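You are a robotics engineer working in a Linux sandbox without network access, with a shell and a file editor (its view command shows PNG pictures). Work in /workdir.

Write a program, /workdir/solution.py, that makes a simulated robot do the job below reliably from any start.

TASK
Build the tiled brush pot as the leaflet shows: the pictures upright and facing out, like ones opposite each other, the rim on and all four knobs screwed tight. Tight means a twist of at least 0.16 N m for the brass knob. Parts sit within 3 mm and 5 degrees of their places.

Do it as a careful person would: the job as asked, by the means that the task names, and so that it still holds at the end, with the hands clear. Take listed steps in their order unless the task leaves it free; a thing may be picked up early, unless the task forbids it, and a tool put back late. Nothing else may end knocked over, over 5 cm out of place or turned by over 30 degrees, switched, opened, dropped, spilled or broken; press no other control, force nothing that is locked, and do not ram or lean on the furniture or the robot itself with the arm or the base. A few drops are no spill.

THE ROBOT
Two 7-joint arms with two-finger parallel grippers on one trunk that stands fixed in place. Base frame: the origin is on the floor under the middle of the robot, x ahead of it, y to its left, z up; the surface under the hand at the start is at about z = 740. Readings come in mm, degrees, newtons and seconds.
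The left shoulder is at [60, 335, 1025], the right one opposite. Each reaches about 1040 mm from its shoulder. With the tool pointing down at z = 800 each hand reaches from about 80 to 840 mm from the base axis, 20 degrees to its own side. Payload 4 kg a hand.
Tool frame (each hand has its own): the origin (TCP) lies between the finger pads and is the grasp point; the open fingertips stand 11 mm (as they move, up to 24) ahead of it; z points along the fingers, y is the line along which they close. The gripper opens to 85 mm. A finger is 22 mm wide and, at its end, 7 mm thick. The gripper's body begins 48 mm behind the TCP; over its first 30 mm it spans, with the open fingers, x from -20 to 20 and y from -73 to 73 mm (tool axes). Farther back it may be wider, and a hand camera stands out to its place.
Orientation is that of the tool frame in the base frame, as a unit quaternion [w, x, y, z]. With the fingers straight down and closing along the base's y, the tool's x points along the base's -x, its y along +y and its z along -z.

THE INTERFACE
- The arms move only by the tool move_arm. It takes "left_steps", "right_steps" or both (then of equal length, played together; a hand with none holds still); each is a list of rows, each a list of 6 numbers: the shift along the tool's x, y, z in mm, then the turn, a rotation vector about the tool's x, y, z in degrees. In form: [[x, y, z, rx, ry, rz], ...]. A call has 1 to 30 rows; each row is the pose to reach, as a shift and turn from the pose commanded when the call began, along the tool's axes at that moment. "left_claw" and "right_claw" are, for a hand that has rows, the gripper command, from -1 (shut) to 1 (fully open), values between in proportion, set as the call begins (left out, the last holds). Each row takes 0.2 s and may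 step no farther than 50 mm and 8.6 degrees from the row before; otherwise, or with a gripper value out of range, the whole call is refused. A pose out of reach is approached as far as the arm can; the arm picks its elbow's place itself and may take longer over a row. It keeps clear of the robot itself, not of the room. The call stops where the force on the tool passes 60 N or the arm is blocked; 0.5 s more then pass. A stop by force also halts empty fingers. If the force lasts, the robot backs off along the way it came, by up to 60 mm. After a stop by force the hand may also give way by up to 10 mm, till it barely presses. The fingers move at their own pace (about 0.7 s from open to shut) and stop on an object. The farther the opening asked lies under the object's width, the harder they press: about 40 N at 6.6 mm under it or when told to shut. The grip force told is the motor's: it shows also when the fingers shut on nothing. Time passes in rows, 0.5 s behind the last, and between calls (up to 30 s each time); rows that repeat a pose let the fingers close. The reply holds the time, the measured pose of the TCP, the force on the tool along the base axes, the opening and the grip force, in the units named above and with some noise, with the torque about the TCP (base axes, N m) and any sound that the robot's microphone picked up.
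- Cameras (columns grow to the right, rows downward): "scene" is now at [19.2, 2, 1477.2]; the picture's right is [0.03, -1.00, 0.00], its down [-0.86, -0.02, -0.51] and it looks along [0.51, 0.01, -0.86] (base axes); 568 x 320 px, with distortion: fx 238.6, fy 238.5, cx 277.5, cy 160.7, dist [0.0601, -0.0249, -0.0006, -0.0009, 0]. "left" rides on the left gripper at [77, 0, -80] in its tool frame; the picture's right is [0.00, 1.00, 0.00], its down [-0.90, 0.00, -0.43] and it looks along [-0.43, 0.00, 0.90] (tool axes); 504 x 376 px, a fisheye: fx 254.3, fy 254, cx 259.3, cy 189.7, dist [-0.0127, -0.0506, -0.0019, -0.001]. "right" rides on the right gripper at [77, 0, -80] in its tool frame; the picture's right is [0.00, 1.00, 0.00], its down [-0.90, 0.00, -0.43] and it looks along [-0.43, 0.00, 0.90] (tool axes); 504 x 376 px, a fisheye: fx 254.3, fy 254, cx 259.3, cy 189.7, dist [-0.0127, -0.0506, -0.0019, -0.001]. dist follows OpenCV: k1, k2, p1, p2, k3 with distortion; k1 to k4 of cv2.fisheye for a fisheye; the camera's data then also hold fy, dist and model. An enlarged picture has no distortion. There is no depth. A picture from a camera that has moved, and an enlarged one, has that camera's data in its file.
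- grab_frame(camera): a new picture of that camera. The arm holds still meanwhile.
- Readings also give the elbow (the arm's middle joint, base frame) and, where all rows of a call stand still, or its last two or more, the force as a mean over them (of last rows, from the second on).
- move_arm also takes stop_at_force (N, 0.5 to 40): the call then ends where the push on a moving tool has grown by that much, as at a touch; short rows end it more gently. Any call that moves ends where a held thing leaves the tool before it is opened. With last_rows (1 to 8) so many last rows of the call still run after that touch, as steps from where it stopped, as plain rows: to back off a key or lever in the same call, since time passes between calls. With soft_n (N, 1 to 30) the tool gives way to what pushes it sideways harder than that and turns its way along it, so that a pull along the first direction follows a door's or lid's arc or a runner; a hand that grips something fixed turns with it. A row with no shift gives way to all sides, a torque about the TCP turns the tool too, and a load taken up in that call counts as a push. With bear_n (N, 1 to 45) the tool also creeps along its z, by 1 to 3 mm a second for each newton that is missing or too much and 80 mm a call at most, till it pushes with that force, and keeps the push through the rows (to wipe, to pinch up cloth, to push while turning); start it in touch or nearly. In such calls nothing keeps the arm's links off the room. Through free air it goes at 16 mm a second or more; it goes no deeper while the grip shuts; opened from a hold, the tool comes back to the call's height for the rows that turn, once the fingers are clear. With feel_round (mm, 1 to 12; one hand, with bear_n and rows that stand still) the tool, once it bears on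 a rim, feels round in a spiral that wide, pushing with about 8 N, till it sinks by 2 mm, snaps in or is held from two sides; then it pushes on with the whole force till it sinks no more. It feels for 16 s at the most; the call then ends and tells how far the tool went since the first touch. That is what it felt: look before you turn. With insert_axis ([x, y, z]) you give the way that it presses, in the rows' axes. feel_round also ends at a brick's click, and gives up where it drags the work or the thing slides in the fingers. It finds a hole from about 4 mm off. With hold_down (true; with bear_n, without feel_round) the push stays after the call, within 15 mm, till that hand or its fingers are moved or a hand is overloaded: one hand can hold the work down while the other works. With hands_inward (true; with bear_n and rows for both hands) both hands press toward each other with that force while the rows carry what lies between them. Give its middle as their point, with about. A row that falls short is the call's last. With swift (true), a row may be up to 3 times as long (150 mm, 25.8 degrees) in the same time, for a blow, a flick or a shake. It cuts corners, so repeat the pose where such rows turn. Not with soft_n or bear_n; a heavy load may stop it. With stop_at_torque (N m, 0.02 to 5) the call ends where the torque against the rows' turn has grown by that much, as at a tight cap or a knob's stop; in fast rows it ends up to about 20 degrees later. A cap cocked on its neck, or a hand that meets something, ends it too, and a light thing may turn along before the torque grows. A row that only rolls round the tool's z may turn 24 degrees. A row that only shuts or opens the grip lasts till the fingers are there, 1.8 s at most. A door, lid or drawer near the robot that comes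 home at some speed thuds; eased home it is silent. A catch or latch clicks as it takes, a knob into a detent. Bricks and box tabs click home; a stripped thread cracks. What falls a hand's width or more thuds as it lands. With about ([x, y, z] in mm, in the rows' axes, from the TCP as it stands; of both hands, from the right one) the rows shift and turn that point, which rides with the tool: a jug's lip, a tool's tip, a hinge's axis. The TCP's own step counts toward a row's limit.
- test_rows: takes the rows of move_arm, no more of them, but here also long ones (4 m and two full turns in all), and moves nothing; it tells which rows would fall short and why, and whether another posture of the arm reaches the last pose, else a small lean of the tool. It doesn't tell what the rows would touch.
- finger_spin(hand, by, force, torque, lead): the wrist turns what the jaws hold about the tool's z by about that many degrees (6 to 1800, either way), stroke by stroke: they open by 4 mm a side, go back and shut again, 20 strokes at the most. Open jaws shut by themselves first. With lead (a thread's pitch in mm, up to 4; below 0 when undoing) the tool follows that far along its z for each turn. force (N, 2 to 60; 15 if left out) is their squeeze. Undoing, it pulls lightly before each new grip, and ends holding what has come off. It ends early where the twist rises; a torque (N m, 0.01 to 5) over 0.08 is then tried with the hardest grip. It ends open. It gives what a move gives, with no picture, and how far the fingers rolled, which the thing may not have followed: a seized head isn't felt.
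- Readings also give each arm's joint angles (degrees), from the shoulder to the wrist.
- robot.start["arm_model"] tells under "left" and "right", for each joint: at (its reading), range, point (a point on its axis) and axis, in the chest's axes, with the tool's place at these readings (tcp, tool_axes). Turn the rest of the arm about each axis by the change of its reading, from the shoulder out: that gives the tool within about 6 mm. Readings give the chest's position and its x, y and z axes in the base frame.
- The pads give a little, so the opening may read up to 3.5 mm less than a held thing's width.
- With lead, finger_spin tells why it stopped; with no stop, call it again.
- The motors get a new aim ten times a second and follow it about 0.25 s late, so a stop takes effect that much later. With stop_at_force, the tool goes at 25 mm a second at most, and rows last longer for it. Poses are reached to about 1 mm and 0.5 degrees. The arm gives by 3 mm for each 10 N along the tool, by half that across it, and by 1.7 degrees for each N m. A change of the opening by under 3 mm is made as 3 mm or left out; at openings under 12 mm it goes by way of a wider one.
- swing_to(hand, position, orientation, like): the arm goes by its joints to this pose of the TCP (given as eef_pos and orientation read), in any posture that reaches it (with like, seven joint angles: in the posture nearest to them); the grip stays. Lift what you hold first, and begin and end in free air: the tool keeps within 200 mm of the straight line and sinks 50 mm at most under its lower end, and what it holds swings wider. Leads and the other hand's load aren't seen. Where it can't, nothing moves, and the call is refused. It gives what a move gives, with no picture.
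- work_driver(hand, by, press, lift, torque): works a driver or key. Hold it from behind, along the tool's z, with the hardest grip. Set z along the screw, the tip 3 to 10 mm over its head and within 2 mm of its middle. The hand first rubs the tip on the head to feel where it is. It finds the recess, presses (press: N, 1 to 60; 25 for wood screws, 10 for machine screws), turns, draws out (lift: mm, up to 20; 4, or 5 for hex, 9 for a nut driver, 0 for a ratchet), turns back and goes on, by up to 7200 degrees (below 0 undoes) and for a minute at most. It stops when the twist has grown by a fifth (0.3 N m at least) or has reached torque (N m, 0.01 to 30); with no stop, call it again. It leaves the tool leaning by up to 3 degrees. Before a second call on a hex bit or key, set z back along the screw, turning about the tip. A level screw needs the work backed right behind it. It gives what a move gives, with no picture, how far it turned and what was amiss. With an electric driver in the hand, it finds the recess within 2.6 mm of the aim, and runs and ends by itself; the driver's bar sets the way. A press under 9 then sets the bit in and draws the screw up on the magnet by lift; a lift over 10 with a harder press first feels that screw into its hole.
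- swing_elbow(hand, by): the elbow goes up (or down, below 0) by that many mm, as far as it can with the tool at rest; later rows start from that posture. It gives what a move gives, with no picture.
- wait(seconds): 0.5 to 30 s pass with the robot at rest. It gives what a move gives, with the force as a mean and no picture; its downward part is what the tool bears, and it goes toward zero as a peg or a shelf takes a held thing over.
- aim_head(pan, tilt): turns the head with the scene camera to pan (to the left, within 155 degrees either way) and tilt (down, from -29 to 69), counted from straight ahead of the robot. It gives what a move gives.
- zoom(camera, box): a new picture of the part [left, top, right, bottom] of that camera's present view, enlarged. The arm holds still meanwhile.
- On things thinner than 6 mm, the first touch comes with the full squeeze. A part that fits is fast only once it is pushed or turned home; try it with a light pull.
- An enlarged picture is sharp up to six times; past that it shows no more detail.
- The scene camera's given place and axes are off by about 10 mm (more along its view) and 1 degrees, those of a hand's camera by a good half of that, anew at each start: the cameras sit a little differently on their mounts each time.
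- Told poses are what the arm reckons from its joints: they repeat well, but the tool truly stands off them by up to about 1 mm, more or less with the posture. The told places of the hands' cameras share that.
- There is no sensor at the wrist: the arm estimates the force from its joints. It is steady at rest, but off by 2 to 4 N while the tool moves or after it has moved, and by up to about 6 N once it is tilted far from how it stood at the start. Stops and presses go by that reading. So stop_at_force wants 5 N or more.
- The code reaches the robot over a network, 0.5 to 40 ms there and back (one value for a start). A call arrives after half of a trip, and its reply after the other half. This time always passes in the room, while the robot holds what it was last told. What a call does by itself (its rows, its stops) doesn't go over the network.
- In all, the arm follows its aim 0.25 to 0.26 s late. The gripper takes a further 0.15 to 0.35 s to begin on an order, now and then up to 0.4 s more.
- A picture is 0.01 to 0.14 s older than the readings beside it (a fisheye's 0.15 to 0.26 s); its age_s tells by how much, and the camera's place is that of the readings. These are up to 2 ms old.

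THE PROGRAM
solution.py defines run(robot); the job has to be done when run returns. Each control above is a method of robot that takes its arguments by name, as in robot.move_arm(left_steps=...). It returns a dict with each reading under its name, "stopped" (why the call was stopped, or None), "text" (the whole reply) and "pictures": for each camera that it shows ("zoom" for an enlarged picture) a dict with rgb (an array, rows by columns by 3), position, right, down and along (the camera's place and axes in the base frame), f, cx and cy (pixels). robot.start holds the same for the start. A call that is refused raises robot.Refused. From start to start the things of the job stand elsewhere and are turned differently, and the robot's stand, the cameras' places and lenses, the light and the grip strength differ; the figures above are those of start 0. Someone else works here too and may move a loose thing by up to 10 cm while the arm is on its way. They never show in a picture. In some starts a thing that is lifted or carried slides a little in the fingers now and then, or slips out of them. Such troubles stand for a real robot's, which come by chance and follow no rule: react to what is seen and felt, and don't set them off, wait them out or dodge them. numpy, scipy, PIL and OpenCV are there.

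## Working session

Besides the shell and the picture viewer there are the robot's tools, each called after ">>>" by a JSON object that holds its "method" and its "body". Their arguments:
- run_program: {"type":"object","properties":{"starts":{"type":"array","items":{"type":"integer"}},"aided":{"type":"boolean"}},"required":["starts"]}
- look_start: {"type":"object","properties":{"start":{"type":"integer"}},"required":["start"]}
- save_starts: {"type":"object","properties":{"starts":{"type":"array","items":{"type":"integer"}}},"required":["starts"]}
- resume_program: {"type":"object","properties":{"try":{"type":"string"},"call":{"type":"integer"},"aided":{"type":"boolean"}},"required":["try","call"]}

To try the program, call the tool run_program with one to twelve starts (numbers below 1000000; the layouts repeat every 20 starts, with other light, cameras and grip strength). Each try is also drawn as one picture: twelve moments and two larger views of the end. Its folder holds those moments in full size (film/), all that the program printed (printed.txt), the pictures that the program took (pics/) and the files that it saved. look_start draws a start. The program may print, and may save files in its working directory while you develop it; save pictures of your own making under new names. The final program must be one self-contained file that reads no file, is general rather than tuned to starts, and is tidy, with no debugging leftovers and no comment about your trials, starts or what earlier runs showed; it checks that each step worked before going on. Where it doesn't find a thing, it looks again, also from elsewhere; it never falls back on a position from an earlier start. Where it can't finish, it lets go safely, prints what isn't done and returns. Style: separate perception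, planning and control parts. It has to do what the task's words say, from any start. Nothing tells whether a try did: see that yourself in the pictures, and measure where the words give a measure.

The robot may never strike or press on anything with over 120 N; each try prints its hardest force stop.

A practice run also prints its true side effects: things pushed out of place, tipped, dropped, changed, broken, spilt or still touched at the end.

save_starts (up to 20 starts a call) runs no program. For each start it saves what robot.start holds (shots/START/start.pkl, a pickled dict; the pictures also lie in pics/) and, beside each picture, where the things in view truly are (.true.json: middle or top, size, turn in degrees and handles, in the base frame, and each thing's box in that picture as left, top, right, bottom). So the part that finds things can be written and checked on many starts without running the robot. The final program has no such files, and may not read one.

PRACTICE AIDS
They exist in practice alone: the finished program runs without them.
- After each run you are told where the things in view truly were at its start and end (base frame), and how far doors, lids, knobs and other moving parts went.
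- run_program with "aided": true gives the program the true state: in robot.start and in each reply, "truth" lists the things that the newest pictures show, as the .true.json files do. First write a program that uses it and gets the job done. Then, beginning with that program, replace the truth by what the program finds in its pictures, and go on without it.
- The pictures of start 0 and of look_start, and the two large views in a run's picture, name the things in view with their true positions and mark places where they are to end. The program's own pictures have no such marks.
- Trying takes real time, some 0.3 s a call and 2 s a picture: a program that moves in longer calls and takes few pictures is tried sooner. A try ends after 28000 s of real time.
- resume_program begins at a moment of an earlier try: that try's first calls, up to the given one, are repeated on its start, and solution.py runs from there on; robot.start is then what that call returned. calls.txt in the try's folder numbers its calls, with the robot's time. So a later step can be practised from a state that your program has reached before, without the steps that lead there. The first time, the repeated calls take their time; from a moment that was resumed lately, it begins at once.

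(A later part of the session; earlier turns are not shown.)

```bash
cd /workdir && cat src/parts.py src/head.py
```

```text
# ======================================================================================
# Parts: what the kit, its holders and the gripper look like
# ======================================================================================

PITCH = 45.0  # from the middle of the pot to a rod, along either axis
CORNERS = [(-PITCH, -PITCH), (PITCH, -PITCH), (PITCH, PITCH), (-PITCH, PITCH)]
PLATE_TOP = 16.4
SOCKET_FLOOR = 12.0
ROD_TIP = 139.0
POST_HEIGHT = 105.0
TILE_HEIGHT = 99.0
RIM_HEIGHT = 12.0
RIM_SEAT = SOCKET_FLOOR + POST_HEIGHT
KNOB_SINK = 4.0  # how far a knob drops over a rod before its thread takes
HOLDER_TOP = 12.0
HOLDER_PLACES = (-93.0, -31.0, 31.0, 93.0)


@dataclass
class Shape:
    """Points along a body's edges, to match with pictures, and boxes that fill the body."""
    points: np.ndarray
    tangents: np.ndarray
    faces: np.ndarray  # the normals on both sides of each point
    sharp: np.ndarray  # sharp edges show even where they are not on the outline
    boxes: np.ndarray  # lowest and highest corner of each box

    def skin(self):
        return skin(self.boxes)

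    @classmethod
    def build(cls, edges, boxes, spacing, fewest=1):
        rows = []
        for start, end, one, other, sharp in edges:
            start, end = np.array(start, float), np.array(end, float)
            count = max(fewest, round(np.linalg.norm(end - start) / spacing))
            for share in (np.arange(count) + 0.5) / count:
                rows.append((start + share * (end - start), unit(end - start), (one, other), sharp))
        return cls(*(np.array(column) for column in zip(*rows)), np.array(boxes, float))


@dataclass(eq=False)
class Part:
    kind: str
    pose: np.ndarray
    shape: Shape = None
    picture: str = None

    def __post_init__(self):
        self.shape = self.shape or SHAPES[self.kind]

    def at(self, new_pose):
        return Part(self.kind, new_pose, self.shape, self.picture)

    @property
    def corners(self):
        return transform(self.pose, box_corners(self.shape.boxes).reshape(-1, 3))

    @property
    def skin(self):
        return transform(self.pose, self.shape.skin)

    @property
    def middle(self):
        return (self.corners.min(0) + self.corners.max(0)) / 2


def box(half_x, half_y, bottom, top, x=0.0, y=0.0):
    return [(x - half_x, y - half_y, bottom), (x + half_x, y + half_y, top)]


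def box_corners(boxes):
    return np.array([list(itertools.product(*zip(*one))) for one in boxes])


def skin(boxes):
    """Points spread over the faces of boxes, more closely on small ones."""
    points = []
    for low, high in boxes:
        spacing = np.clip(np.min(high - low) / 2, 6, 24)
        lines = [np.linspace(a, b, int(np.ceil((b - a) / spacing)) + 1) for a, b in zip(low, high)]
        grid = np.array(list(itertools.product(*lines)))
        points.append(grid[np.any((grid == low) | (grid == high), axis=1)])
    return np.concatenate(points)


def rectangle(half_x, half_y, x=0.0, y=0.0):
    return np.array([(-half_x, -half_y), (half_x, -half_y), (half_x, half_y), (-half_x, half_y)]) + (x, y)


def polygon(radius, sides, x=0.0, y=0.0):
    angles = (np.arange(sides) + 0.5) * 2 * np.pi / sides
    return radius * np.c_[np.cos(angles), np.sin(angles)] + (x, y)


def prism_edges(outline, bottom, top):
    """Edges of an upright prism; the outline runs anticlockwise, or clockwise round a hole."""
    following = np.roll(outline, -1, 0)
    sides = unit(following - outline)
    outward = np.c_[sides[:, 1], -sides[:, 0], np.zeros(len(sides))]
    edges = []
    for i, (a, b) in enumerate(zip(outline, following)):
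        edges.append(((*a, top), (*b, top), outward[i], UP, True))
        edges.append(((*a, bottom), (*b, bottom), outward[i], -UP, True))
        bend = np.cross(outward[i - 1], outward[i])[2]
        if bend > 0:
            edges.append(((*a, bottom), (*a, top), outward[i - 1], outward[i], bend > 0.7))
    return edges


def hole_edges(outline, top):
    return [edge for edge in prism_edges(outline[::-1], top - 1, top) if edge[0][2] == top]


def lathe_edges(profile, sides, x=0.0, y=0.0):
    """Edges of a round body, from the radii and heights of its side; only its top ring is sharp."""
    rings = [np.c_[polygon(radius, sides, x, y), np.full(sides, z)] for radius, z in profile]
    normals = [unit(np.cross(np.roll(low, -1, 0) - low, high - low)) for low, high in zip(rings, rings[1:])]
    normals.append(np.tile(UP, (sides, 1)))
    edges = []
    for level, (low, high) in enumerate(zip(rings, rings[1:])):
        for i in range(sides):
            edges.append((low[i], high[i], normals[level][i - 1], normals[level][i], False))
            edges.append((high[i - 1], high[i], normals[level][i - 1], normals[level + 1][i - 1],
                          high is rings[-1] and profile[-1][0] > 1))
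    return edges


def base_shape():
    edges = prism_edges(rectangle(64.4, 64.4), 0, PLATE_TOP)
    boxes = [box(64.4, 64.4, 0, PLATE_TOP)]
    for x, y in CORNERS:
        edges += hole_edges(rectangle(12.65, 12.65, x, y), PLATE_TOP)
        edges += lathe_edges([(2.85, ROD_TIP - depth) for depth in range(11, 0, -2)] + [(2, ROD_TIP)], 20, x, y)
        boxes.append(box(2.1, 2.1, PLATE_TOP, ROD_TIP, x, y))
    return Shape.build(edges, boxes, 4.0)


def post_shape():
    """The grooves are in the +x and +y faces and widen at the top."""
    side, floor = 11.9, 7.0

    def outline(lip):
        return np.array([(-side, -side), (side, -side), (side, -lip), (floor, -lip), (floor, lip), (side, lip),
                         (side, side), (lip, side), (lip, floor), (-lip, floor), (-lip, side), (-side, side)])

    edges = [edge for edge in prism_edges(outline(4.4), 0, POST_HEIGHT) if edge[0][2] == 0]
    edges += [edge for edge in prism_edges(outline(5.4), 0, POST_HEIGHT) if edge[0][2] > 0]
    edges += hole_edges(polygon(3.7, 12), POST_HEIGHT)
    boxes = [[(x0, y0, 0), (x1, y1, POST_HEIGHT)] for x0, y0, x1, y1 in
             [(-side, -side, floor, floor), (-side, -side, side, -5), (-side, -side, -5, side), (5, 5, side, side)]]
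    return Shape.build(edges, boxes, 4.0, fewest=3)


def notch_shape():
    """The outline of the +x groove in the top of a post."""
    outline = [(11, -5.4), (7, -5.4), (7, 5.4), (11, 5.4)]
    edges = [((*a, POST_HEIGHT), (*b, POST_HEIGHT), UP, UP, True) for a, b in zip(outline, outline[1:])]
    return Shape.build(edges, np.zeros((0, 2, 3)), 0.7)


def post_ends_shape():
    """The lips of the grooves at both ends of a post, which tell its top from its foot."""
    edges = []
    for side, (z, inward, lip) in itertools.product((-1, 1), ((0, 1, 4.4), (POST_HEIGHT, -1, 5.5))):
        wall = (0, -side, 0)
        edges.append(((11.9, side * lip, z), (11.9, side * (lip + 4.4) / 2, z + 2 * inward), (1, 0, 0), wall, True))
        edges.append(((7.6, side * lip, z), (11.9, side * lip, z), -inward * UP, wall, True))
    edges += [(*(np.take(vector, (1, 0, 2)) for vector in edge[:4]), True) for edge in edges]
    return Shape.build(edges, post_shape().boxes, 0.4)


def tile_shape():
    """The picture is on the -y face."""
    edges = prism_edges(rectangle(37.25, 3.45), 0.2, TILE_HEIGHT - 0.5)
    return Shape.build(edges, [box(37.25, 3.45, 0, TILE_HEIGHT - 0.5)], 5.0, fewest=12)


def rim_shape():
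    edges = prism_edges(rectangle(60, 60), 0, RIM_HEIGHT) + prism_edges(rectangle(35, 35)[::-1], 0, RIM_HEIGHT)
    for x, y in CORNERS:
        edges += hole_edges(polygon(3.8, 12, x, y), RIM_HEIGHT)
    boxes = [box(60, 12.5, 0, RIM_HEIGHT, y=side) for side in (-47.5, 47.5)]
    boxes += [box(12.5, 60, 0, RIM_HEIGHT, x=side) for side in (-47.5, 47.5)]
    return Shape.build(edges, boxes, 4.0)


def knob_shape():
    """A narrow foot, a twelve-sided collar and a dome."""
    dome = [(10.3, 13.3), (8.5, 16.4), (6.35, 17.9), (3.2, 19.0), (0.3, 19.4)]
    edges = prism_edges(polygon(11.0, 12), 4.15, 13.3) + lathe_edges(dome, 24)
    underside = prism_edges(polygon(7.0, 24), 0, 4.15) + prism_edges(polygon(3.3, 16)[::-1], 0, 1)
    edges += [edge for edge in underside if edge[0][2] == 0]
    boxes = [box(10, 4.3, 4.2, 13.3), box(4.3, 10, 4.2, 13.3), box(7.4, 7.4, 4.2, 14), box(5, 5, 0, 17), box(3, 3, 0, 18.5)]
    return Shape.build(edges, boxes, 1.2)


def plain_shape(half_x, half_y, height, spacing):
    return Shape.build(prism_edges(rectangle(half_x, half_y), 0, height), [box(half_x, half_y, 0, height)], spacing, 2)


def holder_shape(half_width, fixture):
    edges = prism_edges(rectangle(half_width, 125), 0, HOLDER_TOP)
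    boxes = [box(half_width, 125, 0, HOLDER_TOP)] + [box(*fixture, y=y) for y in HOLDER_PLACES]
    return Shape.build(edges, boxes, 5.0)


def leaflet_shape():
    """A tent card that rises at 60 degrees from a foot line along y."""
    levels = np.arange(0, 280, 20)
    return block_shape([box(160 - z / 1.75, 212, z, z + 20, x=157) for z in levels])


def block_shape(boxes):
    """A body that only hides things or stands in the way."""
    return Shape(np.zeros((0, 3)), np.zeros((0, 3)), np.zeros((0, 2, 3)), np.zeros(0, bool), np.array(boxes, float))


SHAPES = {
    'base': base_shape(), 'post': post_shape(), 'tile': tile_shape(), 'rim': rim_shape(), 'knob': knob_shape(),
    'stand': holder_shape(35, (3, 3, HOLDER_TOP, 34)), 'rack': holder_shape(47.5, (30, 10, HOLDER_TOP, 38)),
    'leaflet': leaflet_shape(), 'notch': notch_shape(), 'post ends': post_ends_shape(),
}


def seats(kind, place):
    """The poses, in the frame of the pot's base, in which a part fills one of the four places."""
    quarter = upright(0, 0, 0, 90 * place)
    if kind == 'post':
        return [quarter @ upright(-PITCH, -PITCH, SOCKET_FLOOR)]
    if kind == 'tile':
        return [quarter @ upright(0, -PITCH, PLATE_TOP)]
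    if kind == 'rim':
        return [upright(0, 0, RIM_SEAT, yaw) for yaw in range(0, 360, 90)]
    return [quarter @ upright(-PITCH, -PITCH, ROD_TIP - KNOB_SINK, yaw) for yaw in range(0, 360, 30)]


def seat_of(part, base):
    """The place in the pot that a part fills and its seat there, or None."""
    for place in range(4):
        for seat in seats(part.kind, place):
            distance, angle = difference(base.pose @ seat, part.pose)
            if distance < 3.0 and (tilt_of(part.pose) < 10 if part.kind == 'knob' else angle < 5):
                return place, seat
    return None


def fingertip_reach(opening):
    """How far the fingertips stand ahead of the TCP; each finger swings on a link."""
    return float(np.sqrt(57.5 ** 2 - (opening / 2 - 5.7) ** 2) - 33.2)


def fingers_shape(opening):
    tip, half = fingertip_reach(opening), opening / 2
    pads = [box(11, 3.75, tip - 38, tip, y=side * (half + 3.75)) for side in (-1, 1)]
    backs = [box(13, 5, tip - 38, tip - 12, y=side * (half + 12)) for side in (-1, 1)]
    return block_shape(pads + backs)


@functools.lru_cache(maxsize=None)
def gripper_shape(opening):
    """Fingers, knuckles, body, cameras and wrist, in the tool frame."""
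    knuckles = [box(19, 16, -48, fingertip_reach(opening) - 38, y=side * (opening / 2 + 17)) for side in (-1, 1)]
    body = [box(19, 72, -92, -48), box(39, 42, -150, -92), box(13, 17, -123, -84, x=-40),
            box(30, 18, -130, -76, x=70), box(22, 40, -168, -140, x=58), box(46, 46, -350, -150)]
    return block_shape([*fingers_shape(opening).boxes, *knuckles, *body])


class Solids:
    """The boxes of several parts."""

    def __init__(self, parts):
        self.parts = parts
        rows = [(part.pose[:3, :3], transform(part.pose, one.mean(0)), (one[1] - one[0]) / 2)
                for part in parts for one in part.shape.boxes]
        self.axes = np.reshape([row[0] for row in rows], (-1, 3, 3))
        self.middles, self.halves = (np.reshape([row[k] for row in rows], (-1, 3)) for k in (1, 2))
        self.extents = np.einsum('nij,nj->ni', np.abs(self.axes), self.halves)

    def skin(self):
        return np.concatenate([part.skin for part in self.parts])

    def spikes(self):
        """Points along the rods and pegs, which are thin enough to pass between the points of a skin."""
        thin = np.all(self.halves[:, :2] < 3.1, axis=1) & (self.halves[:, 2] > 10)
        spans = self.axes[thin, :, 2] * self.halves[thin, 2:]
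        return np.reshape(self.middles[thin] + np.linspace(-0.95, 0.95, 20)[:, None, None] * spans, (-1, 3))

    def near(self, points, distance):
        low, high = points.min(0) - distance, points.max(0) + distance
        return np.all((self.middles - self.extents < high) & (self.middles + self.extents > low), axis=1)

    def clearance(self, points, enough=35.0):
        """From the points to the nearest box; below zero inside one."""
        near = self.near(points, enough) if len(points) else np.zeros(0, bool)
        if not near.any():
            return enough
        points = points[points[:, 2] < (self.middles + self.extents)[near, 2].max() + enough]
        outside = np.abs((points - self.middles[near, None]) @ self.axes[near]) - self.halves[near, None]
        distances = np.linalg.norm(np.maximum(outside, 0), axis=2) + np.minimum(outside.max(2), 0)
        return min(enough, float(distances.min()))

    def hide(self, points, eye, margin):
        """Whether a box, grown by the margin, lies between each point and the eye."""
        near = self.near(np.r_[points, [eye]], 1.0)
        start = (points - self.middles[near, None]) @ self.axes[near]
        ray = (eye - points) @ self.axes[near]
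        ray[np.abs(ray) < 1e-9] = 1e-9
        halves = self.halves[near, None] + margin
        one, other = (-halves - start) / ray, (halves - start) / ray
        enter, leave = np.minimum(one, other).max(2), np.maximum(one, other).min(2)
        return ((enter < leave) & (leave > 0) & (leave < 1)).any(0)


@functools.lru_cache(maxsize=None)
def gripper_body(opening):
    return Solids([Part('gripper', np.eye(4), gripper_shape(opening))])
"""Builds the tiled brush pot: four posts, two fish tiles, two flower tiles, the rim and four knobs.

Perception matches edge models of the parts with enlarged pictures from the hands' cameras, which are first
calibrated on the pot's base. Planning picks the arm, the grip and the route for each part, and a way to stand
up a part that has fallen. Control moves the arms by sight and touch. The job checks every step, and looks over
the table anew whenever one did not go as planned.
"""
```

```bash
cd /workdir && sed -n 255,320p src/job.py; cat src/survey.py
```

```text
        return self.random.uniform(0, 2.0 * np.clip(self.setbacks - 1, 0, 5))

    def steps_left(self):
        """What the leaflet still asks for, in its order: each entry is a kind, a picture and the places open to it."""
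        mounted, free = self.bench.mounted, self.bench.free_places
        pictures = {place: part.picture for (kind, place), part in mounted.items() if kind == 'tile'}
        fish_sides = {(place + (picture == 'flower')) % 2 for place, picture in pictures.items()} or {0, 1}
        steps = [('post', None, free('post')),
                 ('tile', 'fish', [place for place in free('tile') if place % 2 in fish_sides]),
                 ('tile', 'flower', [place for place in free('tile') if place % 2 not in fish_sides or len(fish_sides) == 2]),
                 ('rim', None, free('rim')),
                 ('twist', None, [place for kind, place in mounted if kind == 'knob' and self.knobs[place].twist < TIGHT]),
                 ('knob', None, free('knob'))]
        return [step for step in steps if step[2]]

    def build(self):
        """Work through the steps, looking anew after each mishap, till they are done or nothing helps."""
        in_doubt = True
        for _ in range(MOST_STEPS):
            if not self.steps_left() or self.setbacks > MOST_SETBACKS:
                return
            try:
                if in_doubt:
                    self.free_hands()
                    self.bench.take_stock()
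                    in_doubt = self.prepare()
                else:
                    self.do_step(*self.steps_left()[0])
            except SETBACKS as mishap:
                print(f'Looking again: {mishap}.')
                self.setbacks += 1
                in_doubt = True

    def free_hands(self):
        """Put down what is held, and take the fingers off whatever else they are on."""
        for arm in self.bench.arms.values():
            if arm.load:
                self.put_down(arm)
            elif arm.lost:
                self.bench.lose_track_of(arm.lost)
            if arm.reading('grip_force') > 5:
                arm.set_opening(arm.opening + FINGER_ROOM)
            arm.lost = None

    def finish(self):
        """Leave the hands empty and clear; a part that cannot be taken to a free spot is set down where it is."""
        with contextlib.suppress(*SETBACKS):
            self.free_hands()
        for arm in self.bench.arms.values():
            with contextlib.suppress(*SETBACKS):
                if arm.load:
                    arm.set_down(at_height(arm.pose, TABLE_Z))
                self.bench.park(arm)

    def prepare(self):
        """Make room to work while the base is still bare; tells whether the table has to be looked at anew."""
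        if self.bench.mounted:
            return False
        if self.draw_base_nearer():
            return True
        if self.setbacks < MOST_SETBACKS / 2:
            self.move_knobs_aside()
        return False

    def move_knobs_aside(self):
        """Move the knobs that the pot would hem in once it has grown."""


# ======================================================================================
# Perception, 2: finding things on the table
# ======================================================================================

CELL = 2.0
MAP_X, MAP_Y = np.meshgrid(np.arange(200, 940, CELL), np.arange(-700, 700, CELL), indexing='ij')

# A footprint: its half sizes, those of its window, and the turn after which it looks the same
FOOTPRINTS = {
    'base': ((64, 64), None, 90), 'rim': ((60, 60), (35, 35), 90), 'knob': ((7, 7), None, 1),
    'stand': ((35, 125), None, 180), 'rack': ((47.5, 125), None, 180),
}


class TableMap:
    """The table from above. Only what several views agree on is kept, so tall things do not smear."""

    def __init__(self, views, others=()):
        cells = np.dstack([MAP_X, MAP_Y, np.full(MAP_X.shape, TABLE_Z + 8)])
        warmth, light = zip(*(self.layers(view, cells, others) for view in views))
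        self.warmth = self.agreed(warmth)
        self.wood = np.clip((self.warmth - 0.15) / 0.2, 0, 1)
        self.paper = np.clip((self.agreed(np.maximum(np.add(light, 0.05), warmth)) - 0.15) / 0.2, 0, 1)  # blank or printed

    @staticmethod
    def layers(view, cells, others):
        """How much redder and how much lighter than the bare table each cell looks."""
        coarse = cells[::5, ::5]
        shown = view.shows(coarse.reshape(-1, 3), others).reshape(coarse.shape[:2])
        shown = ndimage.binary_erosion(shown, border_value=1).repeat(5, 0).repeat(5, 1)
        colour = np.log(view.sample(cells) + 4)
        warmth, light = colour[..., 0] - colour[..., 2], colour.mean(2)
        middle = shown & (MAP_X > 340) & (MAP_X < 700) & (np.abs(MAP_Y) < 480)
        if not middle.any():
            return np.full(shown.shape, np.inf), np.full(shown.shape, np.inf)
        warmth -= np.percentile(warmth[middle], 35)
        light -= np.median(light[middle & (np.abs(warmth) < 0.08)])
        return np.where(shown, warmth, np.inf), np.where(shown, light, np.inf)

    @staticmethod
    def agreed(layers):
        """The lower quartile over the views that show a cell."""
        rank = np.isfinite(layers).sum(0) // 4
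        values = np.take_along_axis(np.sort(layers, axis=0), rank[None], axis=0)[0]
        return np.where(np.isfinite(values), values, 0).astype(np.float32)

    @staticmethod
    def best_place(layer, pattern, size, yaws):
        """Where a pattern, a function that says what is inside and outside it, fits the layer best."""
        steps = np.arange(-size, size + 1, CELL)
        x, y = np.meshgrid(steps, steps, indexing='ij')
        best = (-np.inf, None)
        for yaw in yaws:
            cos, sin = np.cos(np.radians(yaw)), np.sin(np.radians(yaw))
            inside, outside = pattern(cos * x + sin * y, cos * y - sin * x)
            kernel = (inside / inside.sum() - outside / outside.sum()).astype(np.float32)
            scores = cv2.filter2D(layer, -1, kernel, borderType=cv2.BORDER_CONSTANT)
            cell = np.unravel_index(np.argmax(scores), scores.shape)
            if scores[cell] > best[0]:
                best = (scores[cell], upright(MAP_X[cell], MAP_Y[cell], TABLE_Z, yaw))
        return best

    def take(self, kind):
        """The best wood-coloured footprint of this kind, if there is one; it is then rubbed out."""
        (half_x, half_y), window, period = FOOTPRINTS[kind]
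        gap = 9 if kind == 'knob' else 2

        def pattern(x, y):
            beyond = np.maximum(np.abs(x) - half_x, np.abs(y) - half_y)
            hollow = (np.abs(x) < window[0]) & (np.abs(y) < window[1]) if window else np.zeros(x.shape, bool)
            return (beyond < 0) & ~hollow, ((beyond > gap) & (beyond < gap + 10)) | hollow

        size = 2 * round(np.hypot(half_x + gap + 10, half_y + gap + 10) / 2)
        score, place = self.best_place(self.wood, pattern, size, np.arange(0, period, 3))
        return self.rub_out(Part(kind, place), 5) if score > 0.55 else None

    def take_knobs(self, count):
        knobs = []
        for _ in range(count + 4):
            knob = self.take('knob')
            if knob is None or len(knobs) == count:
                break
            if self.warmth[np.hypot(MAP_X - knob.pose[0, 3], MAP_Y - knob.pose[1, 3]) < 8].mean() > 0.5:
                knobs.append(knob)
        return knobs

    def take_leaflet(self):
        """The tent card, by the long bright foot that it turns to the robot."""
        def pattern(x, y):
            span = np.abs(y) < 210
            beside = (np.abs(y) > 214) & (np.abs(y) < 240) & (x > 0) & (x < 30)
            return span & (x > 0) & (x < 30), (span & (x < -4) & (x > -24)) | beside

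        score, place = self.best_place(self.paper, pattern, 244, np.arange(-30, 31, 2))
        return self.rub_out(Part('leaflet', place), 8) if score > 0.5 else None

    def without(self, parts):
        for part in parts:
            self.rub_out(part, 5)
        return self

    def rub_out(self, part, margin):
        low, high = part.shape.boxes[:, 0].min(0) - margin, part.shape.boxes[:, 1].max(0) + margin
        cells = transform(inverse(part.pose), np.dstack([MAP_X, MAP_Y, np.full(MAP_X.shape, TABLE_Z + 8)]))
        covered = np.all((cells > low) & (cells < high), axis=2)
        self.wood[covered] = self.paper[covered] = 0
        return part


def picture_on(tile, views, others):
    """Which picture the views show on the tile's -y face: a red fish, a blue flower or none."""
    x, z = np.meshgrid(np.linspace(-26, 26, 27), np.linspace(48, 84, 19))
    points = transform(tile.pose, np.dstack([x, np.full(x.shape, -3.6), z]))
    colours = []
    for view in views:
        if unit(view.eye - tile.middle) @ tile.pose[:3, 1] < -0.12:
            colours.append(view.sample(points).reshape(-1, 3)[view.shows(points.reshape(-1, 3), others)])
    if sum(map(len, colours)) < 200:
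        return None
    colours = np.log(np.concatenate(colours) + 4)
    red, green, blue = (colours - np.median(colours - colours.mean(1, keepdims=True), axis=0)).T
    fish, flower = np.mean(red - green > 0.22), np.mean(blue - red > 0.22)
    if max(fish, flower) < 0.08:
        return None
    return 'fish' if fish > flower else 'flower'


def turned_to_grooves(post, views, others):
    """The post's pose, turned by quarters so that its grooves lie where the views show notches in its top."""
    sides = [post.pose @ upright(0, 0, 0, yaw) for yaw in range(0, 360, 90)]
    notched = np.array([support([Part('post', side, SHAPES['notch'])], views, others) for side in sides])
    return sides[np.argmax(notched + np.roll(notched, -1))]


def locate(part, view, others, slacks=None):
    """The pose of an upright part near where it is expected, or None."""
    slacks = slacks or ((UNMOVED, ON_TABLE) if part.kind in ('rim', 'knob') else (IN_HOLDER,))
    slack = slacks[-1]
    seen = match_near_first([part], [view], slacks, others)
    part = part.at(seen.motion @ part.pose)
    turns = {'post': lambda: [turned_to_grooves(part, [view], others)],
             'knob': lambda: [part.pose @ upright(0, 0, 0, yaw) for yaw in (0, -10, 10)]}.get(part.kind, lambda: [part.pose])
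    seen, start = max(((match([part.at(start)], [view], (1, 1, *slack[2:]), others), start) for start in turns()),
                      key=lambda pair: pair[0].support)
    return seen.motion @ start if seen.found else None


def identify(expected, view, others):
    """The post or tile that stands at a place in a holder, or None; a tile counts only if its picture shows."""
    found = locate(expected, view, others)
    if found is None:
        return None
    if expected.kind == 'post':
        return expected.at(found)
    for tile in (expected.at(found), expected.at(found @ upright(0, 0, 0, 180))):
        tile.picture = picture_on(tile, [view], others)
        if tile.picture:
            return tile
    return None
```

```bash
cd /workdir && cat dev.py; cat src/exp18.py; cat src/debug.py; cat build.py; cat ev.sh lg.sh
```

```text
import pickle,sys,time,json,os
for m in ('geometry','parts','edges','survey','strays','planning','regrip'):
    if os.path.exists(f'/workdir/src/{m}.py'): exec(compile(open(f'/workdir/src/{m}.py').read(),m,'exec'))
from dump import sheet
np.set_printoptions(precision=2,suppress=True,linewidth=160)
def mkview(s,err=np.eye(4)):
    p=s['pic']; R=np.c_[p['right'],p['down'],p['along']]; U,_,V=np.linalg.svd(R)
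    return View(cv2.imdecode(p['png'],1).astype(np.float32),pose(p['position'],U@V)@err,p['f'],np.array([p['cx'],p['cy']]),[Part('gripper',s['tool'],gripper_shape(s['width']))])
KIND={'pot base':'base','grooved post':'post','tall fish tile':'tile','tall flower tile':'tile','square rim':'rim','brass knob':'knob','peg stand':'stand','tile rack':'rack'}
def truth_parts(tr): return [Part(KIND[t['name']],upright(*t['centre'][:2],t['foot_top_z'][0],t['yaw'])) for t in tr if t['name'] in KIND]
def overlay(view,parts,others=(),sc=1):
    im=np.ascontiguousarray(cv2.resize(np.clip(view.image,0,255).astype(np.uint8),None,fx=sc,fy=sc,interpolation=cv2.INTER_CUBIC))
    e=read_edges(parts,[view],others,3.0)
    if e is None: return im
    tol=np.hypot(.25,.8*e.grain); o,c=e.nearest(np.zeros(len(tol)),1.5*tol); ok=(abs(o)<1.5*tol)&(c>.2)
    for u,k in zip((view.project(e.points)[0]+.5)*sc-.5,ok): cv2.circle(im,(int(u[0]*16),int(u[1]*16)),18,(0,255,0) if k else (255,0,255),-1,cv2.LINE_AA,4)
    return im
def moved(parts,m): return [p.at(m.motion@p.pose) for p in parts]
def load(s): return pickle.load(open(f'/workdir/runs/009_start{s}/shots.pkl','rb'))
def dbg(run):
    import glob
    return pickle.load(open(glob.glob(f'/workdir/runs/{run}/dbg.pkl')[0],'rb'))
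def dview(D,i):
    s=D['views'][i]
    return View(cv2.imdecode(s['png'],1).astype(np.float32),s['camera'],s['focal'],s['centre'],[Part('gripper',s['tool'],gripper_shape(round(s['width'])))]+[Part(*l) for l in s['load']])
def dfit(D,k):
    f=D['fits'][k]; return [Part(*p) for p in f['parts']],[dview(D,i) for i in f['views']],f['slack'],[Part(*p) for p in f['others']],f['frame']


def _calibrate(self, arm, earlier_views):
    views = []
    for tool in circling_poses(arm.hand, self.base):
        self.go(arm, tool)
        views.append(arm.look_at([self.base], 18))
    result = calibration(views, self.base, self.surroundings() + self.pot[1:])
    print('calibration', result is not None)
    self.calibrated.add(arm.hand)
    if result:
        arm.lens.error, self.base.pose = result
        for view in earlier_views: view.camera = view.camera @ arm.lens.error
Bench.calibrate = _calibrate


def _run(robot):
    builder = Builder(robot); bench = builder.bench
    bench.base = Part('base', upright(551, 67, 740, -97))
    for i in range(4):
        bench.mounted['post', i] = Part('post', seats('post', i)[0])
        bench.mounted['tile', i] = Part('tile', seats('tile', i)[0], picture=('flower', 'fish')[i % 2])
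    bench.mounted['rim', 0] = Part('rim', seats('rim', 0)[0])
    for i in (1, 2, 3):
        bench.mounted['knob', i] = Part('knob', at_height(seats('knob', i)[0], 129)); builder.knobs[i].twist = 0.3
    bench.surveys = 1
    def screw(place): builder.knobs[place].twist = 0.3
    builder.screw = screw
    builder.build()
    builder.finish()
    print('left', builder.steps_left(), [(p.kind, p.pose[:2, 3], yaw_of(p.pose)) for p in bench.fixtures])


# ---- development only ----
import pickle, time, traceback, sys
np.set_printoptions(precision=1, suppress=True, linewidth=200)
LOG = open('log.txt', 'w'); STATE = dict(t=0, truth=[], views=[], fits=[], link=None, n=0)
KIND = {'pot base': 'base', 'grooved post': 'post', 'tall fish tile': 'tile', 'tall flower tile': 'tile', 'square rim': 'rim', 'brass knob': 'knob', 'peg stand': 'stand', 'tile rack': 'rack'}
import warnings
def log(*a): print(f"[{STATE['n']}|{STATE['t']:.0f}]", *a, file=LOG, flush=True)
_print = print
def print(*a, **k):
    if 'file' not in k and sys.exc_info()[0] and not issubclass(sys.exc_info()[0], Mishap): log(traceback.format_exc())
    if 'file' not in k: log('PRINT', *a); a = (f"[{STATE['n']}|{STATE['t']:.0f}]",) + a
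    _print(*a, **k)
def near(r, p):
    ts = [t for t in r.get('truth') or [] if KIND.get(t['name']) in ('post', 'tile', 'rim', 'knob') and np.linalg.norm(t['centre'][:2] - p[:2]) < (55 if 'rim' in t['name'] else 14) and abs(t['centre'][2] - p[2]) < 70]
    t = min(ts, key=lambda t: np.linalg.norm(t['centre'] - p)) if ts else None
    base = [b['yaw'] for b in r.get('truth') or [] if b['name'] == 'pot base']
    return f"| {KIND[t['name']]} {t['centre'] - p} z{t['foot_top_z'][0]:.0f} y{t['yaw']:.0f} t{t['tilt']} base{base}" if t else ''
_call = Link.call
def call(self, name, **k):
    r = _call(self, name, **k); STATE['n'] += 1
    STATE['t'] = self.readings['t']
    if r.get('truth'): STATE['truth'] = r['truth']
    extra = [l[:170] for l in r['text'].split('\n') if not l.startswith(('t:', 'left_', 'right_', 'chest', 'head ', 'left joints', 'right joints', 'truth')) and 'times; it has' not in l and 'changed by as much' not in l]
    hand = k.get('hand') or ('left' if 'left_steps' in k else 'right' if 'right_steps' in k else None)
    if hand and 'left_eef_pos' in r:
        g = lambda n: np.array(r[f'{hand}_{n}'])
        log('     ', name[:6], hand[0], len(k.get(hand + '_steps', [])), {a: b for a, b in k.items() if 'steps' not in a and a not in ('hand', 'like', 'position', 'orientation')}, g('eef_pos'), 'F', g('force'), 'w', g('grip_width'), 'g', g('grip_force').round(), 'j', g('joint angles').astype(int), 'Mz', g('moment')[2], 'STOP' if r['stopped'] else '', near(r, g('eef_pos')))
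    if extra: log('   !', name, extra)
    return r
Link.call = call
_snap = Arm.snap
def snap(self, box, occ):
    v = _snap(self, box, occ); v.id = len(STATE['views'])
    STATE['views'].append(dict(png=cv2.imencode('.jpg', v.image.astype(np.uint8), [cv2.IMWRITE_JPEG_QUALITY, 97, cv2.IMWRITE_JPEG_SAMPLING_FACTOR, cv2.IMWRITE_JPEG_SAMPLING_FACTOR_444])[1], camera=v.camera, focal=v.focal, centre=v.centre, tool=self.pose, hand=self.hand, width=self.opening,
        load=[(p.kind, p.pose) for p in occ[1:]], truth=STATE['truth'], n=STATE['n'], t=STATE['t'], ref=v if v.id < 20 else None))
    return v
Arm.snap = snap
_match = match
def vid(v): return v.id if hasattr(v, 'id') else next((i for i, s in enumerate(STATE['views']) if s['ref'] and s['ref'].image is v.image), -1)
def match(parts, views, slack, others=(), frame=None, **k):
    m = _match(parts, views, slack, others, frame, **k)
    p = parts[0]; q = p.at(m.motion @ p.pose); note = ''
    ts = [t for t in STATE['truth'] if KIND.get(t['name']) == p.kind]
    if ts and len(views) == 1:
        t = min(ts, key=lambda t: np.linalg.norm(t['centre'] - q.middle)); note = f"vs truth {q.middle - t['centre']} yaw {wrap(yaw_of(q.pose) - t['yaw']):.1f}"
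    who = sys._getframe(1).f_code.co_name; who = {'match_near_first': sys._getframe(2).f_code.co_name, '<genexpr>': sys._getframe(3).f_code.co_name + '/' + sys._getframe(4).f_code.co_name, 'fitted': sys._getframe(2).f_code.co_name}.get(who, who)
    log(f"  fit#{len(STATE['fits'])} {who} {p.kind}x{len(parts)} v{vid(views[0])}x{len(views)} s{m.support:.2f} d{q.middle - p.middle} r{turn_vector(m.motion)}", note)
    STATE['fits'].append(dict(who=who, parts=[(a.kind, a.pose.copy()) for a in parts], views=[vid(v) for v in views], slack=slack, others=[(a.kind, a.pose.copy()) for a in others if a.kind in SHAPES], frame=frame, motion=m.motion, support=m.support))
    return m
def traced(cls, name, show=lambda *a: ''):
    f = getattr(cls, name); static = isinstance(cls.__dict__[name], staticmethod)
    def g(*a, **k):
        log('>', name, show(*a)); r = f(*a, **k); log('<', name, r if isinstance(r, (bool, np.bool_)) else ''); return r
    setattr(cls, name, staticmethod(g) if static else g)
for n in ('take_stock', 'calibrate', 'inspect'): traced(Bench, n)
traced(Bench, 'search', lambda s, k, v: (k, s.missing(k)))
show = lambda p: f"{p.kind} {p.picture} {p.middle} tilt {tilt_of(p.pose):.0f}"
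traced(Bench, 'examine', lambda s, p: show(p))
traced(Builder, 'set_right', lambda s, p: show(p))
traced(Builder, 'put_down')
_rec = recognise
def recognise(g, v, o):
    p = _rec(g, v, o); ts = [t for t in STATE['truth'] if KIND.get(t['name']) == g.kind]
    t = min(ts, key=lambda t: np.linalg.norm(t['centre'] - (p or g).middle)) if ts else None
    log('REC', show(p) if p else None, [x.id for x in v], '| truth', t and (t['name'], t['centre'], t['tilt'], t['yaw'])); return p
traced(Builder, 'do_step', lambda s, *a: a)
traced(Builder, 'pick', lambda s, t: (t.hand, t.part.kind, t.part.pose[:3, 3], t.place, 'tilt', round(tilt_of(t.grasp @ pose(rotation=POINT_DOWN)))))
traced(Builder, 'mount')
traced(Builder, 'screw', lambda s, p: (p, s.knobs[p]))
_lower = Builder.lower
def lower(arm, seat, nudges):
    r = _lower(arm, seat, nudges); log('GAP', arm.load.kind, r, round(arm.carried()[0].pose[2, 3] - seat[2, 3], 1), len(nudges)); return r
Builder.lower = staticmethod(lower)
_home = Arm.home_in
def home_in(self, goal, point):
    _home(self, goal, point); log('   homed', transform(self.pose, point) - transform(goal, point), 'ang', turn_vector(self.pose @ inverse(goal)))
Arm.home_in = home_in
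_run = run
def run(robot):
    STATE['truth'] = robot.start.get('truth') or []
    try: _run(robot)
    except Exception: log(traceback.format_exc()); _print(traceback.format_exc()[-900:])
    for v in STATE['views']:
        r = v.pop('ref')
        if r: v['camera'] = r.camera
    pickle.dump(dict(views=STATE['views'], fits=STATE['fits']), open('dbg.pkl', 'wb'))
    _print('end t', STATE['t'], 'calls', STATE['n'], 'pictures', len(STATE['views']), 'cpu', round(time.process_time()), 'MB', __import__('resource').getrusage(0).ru_maxrss // 1000)
_linit = Link.__init__
def linit(self, robot):
    _linit(self, robot)
    self.readings = dict(self.readings); self.readings['pictures'] = {h: self.readings['pictures'].get(h) or robot.grab_frame(camera=h)['pictures'][h] for h in SIDES}
Link.__init__ = linit
import sys,os
mods=['head','geometry','parts','edges','survey','strays','planning','regrip','control','job']+sys.argv[1:]
open('/workdir/solution.py','w').write(''.join(open(f'/workdir/src/{m}.py').read() for m in mods if os.path.exists(f'/workdir/src/{m}.py')))
#!/bin/bash
grep -v "fit#" runs/$1/log.txt | grep "TAG\|PRINT\|set_right\|put_down\|REC\|GAP.*False\|> pick\|test_rows\|swing_" | cut -c1-${2:-200}
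#!/bin/bash
# short log: no fits
grep -v "fit#" runs/$1/log.txt | sed -n "${2:-1},${3:-\$}p" | cut -c1-${4:-210}
```

```bash
cd /workdir && ls runs | tail -40 | tr '\n' ' '; echo; grep -n "follow_pot" runs/042_start74/log.txt | awk '{print}' | grep -v "x1 s0\.[3-9]" | cut -c1-200 | head -40; echo; grep -n "follow_pot" runs/058_start114/log.txt | cut -c1-200 | head -20
```

```text
044_start81 044_start91 044_start95 044_start96 044_start97 045_start96 046_start116 046_start83 046_start85 046_start86 046_start87 046_start89 047_start102 047_start104 047_start108 047_start90 047_start92 048_start108 049_start108 050_start96 051_start96 052_start96 053_start13 053_start18 053_start76 053_start96 054_start136 054_start156 054_start93 054_start94 054_start98 054_start99 055_start94 056_start103 056_start114 057_start100 057_start101 057_start114 057_start134 058_start114 
433:[229|358]   fit#182 match_near_first/follow_pot basex6 v56x1 s0.04 d[-3.3 -2.   0.1] r[-0.  -0.  -0.1] vs truth [ 0.7 36.4  1.5] yaw 175.8
434:[229|358]   fit#183 match_near_first/follow_pot basex6 v56x1 s0.04 d[-0.8 -7.4  0. ] r[-0.  -0.   5.3] vs truth [ 3.2 31.   1.4] yaw -178.9
435:[229|358]   fit#184 follow_pot basex1 v56x1 s0.15 d[ 4.1 -3.4  0.3] r[-0.   0.   3.6] vs truth [ 4.8 33.   1.8] yaw 179.4
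441:[238|375]   fit#185 match_near_first/follow_pot basex6 v57x4 s0.01 d[ 1.  -3.4 -0. ] r[0.  0.  0.8] 
442:[238|375]   fit#186 match_near_first/follow_pot basex6 v57x4 s0.02 d[ -0.9 -12.2  -0. ] r[-0.  -0.   4.8] 
443:[238|375]   fit#187 follow_pot basex1 v57x4 s0.05 d[-0.9 -0.4 -0.1] r[-0.  -0.   1.3] 
444:[238|375]   fit#188 match_near_first/follow_pot basex6 v57x4 s0.44 d[ 0.1 -0.3 -0.1] r[0.  0.  0.4] 
445:[238|375]   fit#189 match_near_first/follow_pot basex6 v57x4 s0.44 d[ 0.1 -0.3 -0.1] r[0.  0.  0.4] 
446:[238|375]   fit#190 follow_pot basex1 v57x4 s0.49 d[-0.1  0.4 -0.6] r[0.  0.  0.1] 
554:[282|449]   fit#260 match_near_first/follow_pot basex6 v69x8 s0.39 d[-1.2 -0.6 -0. ] r[-0.   0.   0.1] 
555:[282|449]   fit#261 match_near_first/follow_pot basex6 v69x8 s0.39 d[-1.3 -0.6 -0. ] r[0.  0.  0.1] 
556:[282|449]   fit#262 follow_pot basex1 v69x8 s0.44 d[-0.5  0.7  0.2] r[0.  0.  0.1] 
704:[360|600]   fit#328 match_near_first/follow_pot basex6 v97x8 s0.39 d[-0.2 -0.7 -0.1] r[ 0.   0.  -0.1] 
705:[360|600]   fit#329 match_near_first/follow_pot basex6 v97x8 s0.39 d[-0.3 -0.7 -0.1] r[-0.  0.  0.] 
706:[360|600]   fit#330 follow_pot basex1 v97x8 s0.42 d[-0.3  0.3  0.1] r[-0.   0.   0.1] 
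920:[454|770]   fit#435 match_near_first/follow_pot basex7 v135x1 s0.27 d[ 0.2  0.1 -0.2] r[0.  0.  0.4] vs truth [1.9 1.2 1. ] yaw 179.8
921:[454|770]   fit#436 match_near_first/follow_pot basex7 v135x1 s0.26 d[ 0.2  0.  -0.3] r[0.  0.  0.4] vs truth [1.9 1.1 0.9] yaw 179.8
1017:[503|832]   fit#476 match_near_first/follow_pot basex8 v143x1 s0.03 d[ 1.6  1.2 -0. ] r[ 0.  -0.  -1.6] vs truth [26.8 -3.6 -6.6] yaw -179.0
1018:[503|832]   fit#477 match_near_first/follow_pot basex8 v143x1 s0.05 d[-10.6   3.7   0.1] r[ 0.   0.  -2.7] vs truth [14.6 -1.1 -6.5] yaw 180.0
1019:[503|832]   fit#478 follow_pot basex1 v143x1 s0.14 d[-0.8  1.  -0.1] r[-0.   0.  -1.2] vs truth [26.  -2.6 -6.7] yaw 179.8
1025:[512|847]   fit#479 match_near_first/follow_pot basex8 v144x4 s0.01 d[-5.1  1.8 -0. ] r[-0. -0. -0.] 
1026:[512|847]   fit#480 match_near_first/follow_pot basex8 v144x4 s0.04 d[-16.5   3.    0. ] r[ 0.  -0.  -0.2] 
1027:[512|847]   fit#481 follow_pot basex1 v144x4 s0.06 d[-1.4  1.2  0.1] r[-0.   0.  -1.7] 
1028:[512|847]   fit#482 match_near_first/follow_pot basex8 v144x4 s0.06 d[-1.1 -3.8  0.4] r[-0.  -0.   0.1] 
1029:[512|847]   fit#483 match_near_first/follow_pot basex8 v144x4 s0.07 d[15.5 -4.9 -0. ] r[-0.  -0.   0.2] 
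1030:[512|847]   fit#484 follow_pot basex1 v144x4 s0.15 d[ 4.  -0.5 -0.1] r[-0.  -0.  -0.3] 
1033:[515|857]   fit#485 match_near_first/follow_pot basex8 v148x1 s0.05 d[ 3.6 -0.  -0.1] r[ 0.  -0.   0.1] vs truth [-140.4 -278.    -7.6] yaw -171.9
1034:[515|857]   fit#486 match_near_first/follow_pot basex8 v148x1 s0.08 d[ 3.8 -7.4 -0.1] r[-0.   0.   0.3] vs truth [-140.2 -285.4   -7.6] yaw -171.7
1035:[515|857]   fit#487 follow_pot basex1 v148x1 s0.13 d[ 0.1 -0.5 -0.2] r[-0.  0.  0.] vs truth [-140.3 -278.5   -7.8] yaw -171.9
1041:[524|872]   fit#488 match_near_first/follow_pot basex8 v149x4 s0.02 d[ 3.5 -2.5  0. ] r[ 0.  0. -0.] 
1042:[524|872]   fit#489 match_near_first/follow_pot basex8 v149x4 s0.02 d[ 3.8 -3.4  0. ] r[-0.   0.  -0.1] 
1043:[524|872]   fit#490 follow_pot basex1 v149x4 s0.08 d[-0.  -4.9 -0.1] r[ 0.  -0.  -0.2] 
1044:[524|872]   fit#491 match_near_first/follow_pot basex8 v149x4 s0.00 d[0. 0. 0.] r[0. 0. 0.] 
1045:[524|872]   fit#492 match_near_first/follow_pot basex8 v149x4 s0.00 d[0. 0. 0.] r[0. 0. 0.] 
1046:[524|872]   fit#493 follow_pot basex1 v149x4 s0.00 d[0. 0. 0.] r[0. 0. 0.] 
1049:[527|882]   fit#494 match_near_first/follow_pot basex8 v153x1 s0.00 d[0. 0. 0.] r[0. 0. 0.] vs truth [ 354.  -186.    -7.5] yaw -163.0
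1050:[527|882]   fit#495 match_near_first/follow_pot basex8 v153x1 s0.00 d[0. 0. 0.] r[0. 0. 0.] vs truth [ 354.  -186.    -7.5] yaw -163.0
1051:[527|882]   fit#496 follow_pot basex1 v153x1 s0.00 d[0. 0. 0.] r[0. 0. 0.] vs truth [ 354.  -186.    -7.5] yaw -163.0
1057:[536|895]   fit#497 match_near_first/follow_pot basex8 v154x4 s0.00 d[0. 0. 0.] r[0. 0. 0.] 
1058:[536|895]   fit#498 match_near_first/follow_pot basex8 v154x4 s0.00 d[0. 0. 0.] r[0. 0. 0.] 

11:[17|1930]   fit#0 match_near_first/follow_pot basex13 v0x8 s0.13 d[ 2.5  2.9 -0. ] r[-0.   0.   1.1] 
12:[17|1930]   fit#1 match_near_first/follow_pot basex13 v0x8 s0.13 d[ 2.5  3.1 -0.1] r[-0.   0.   1.4] 
13:[17|1930]   fit#2 follow_pot basex1 v0x8 s0.24 d[-0.3  3.8 -0.1] r[ 0.   0.  -0.3] 
```

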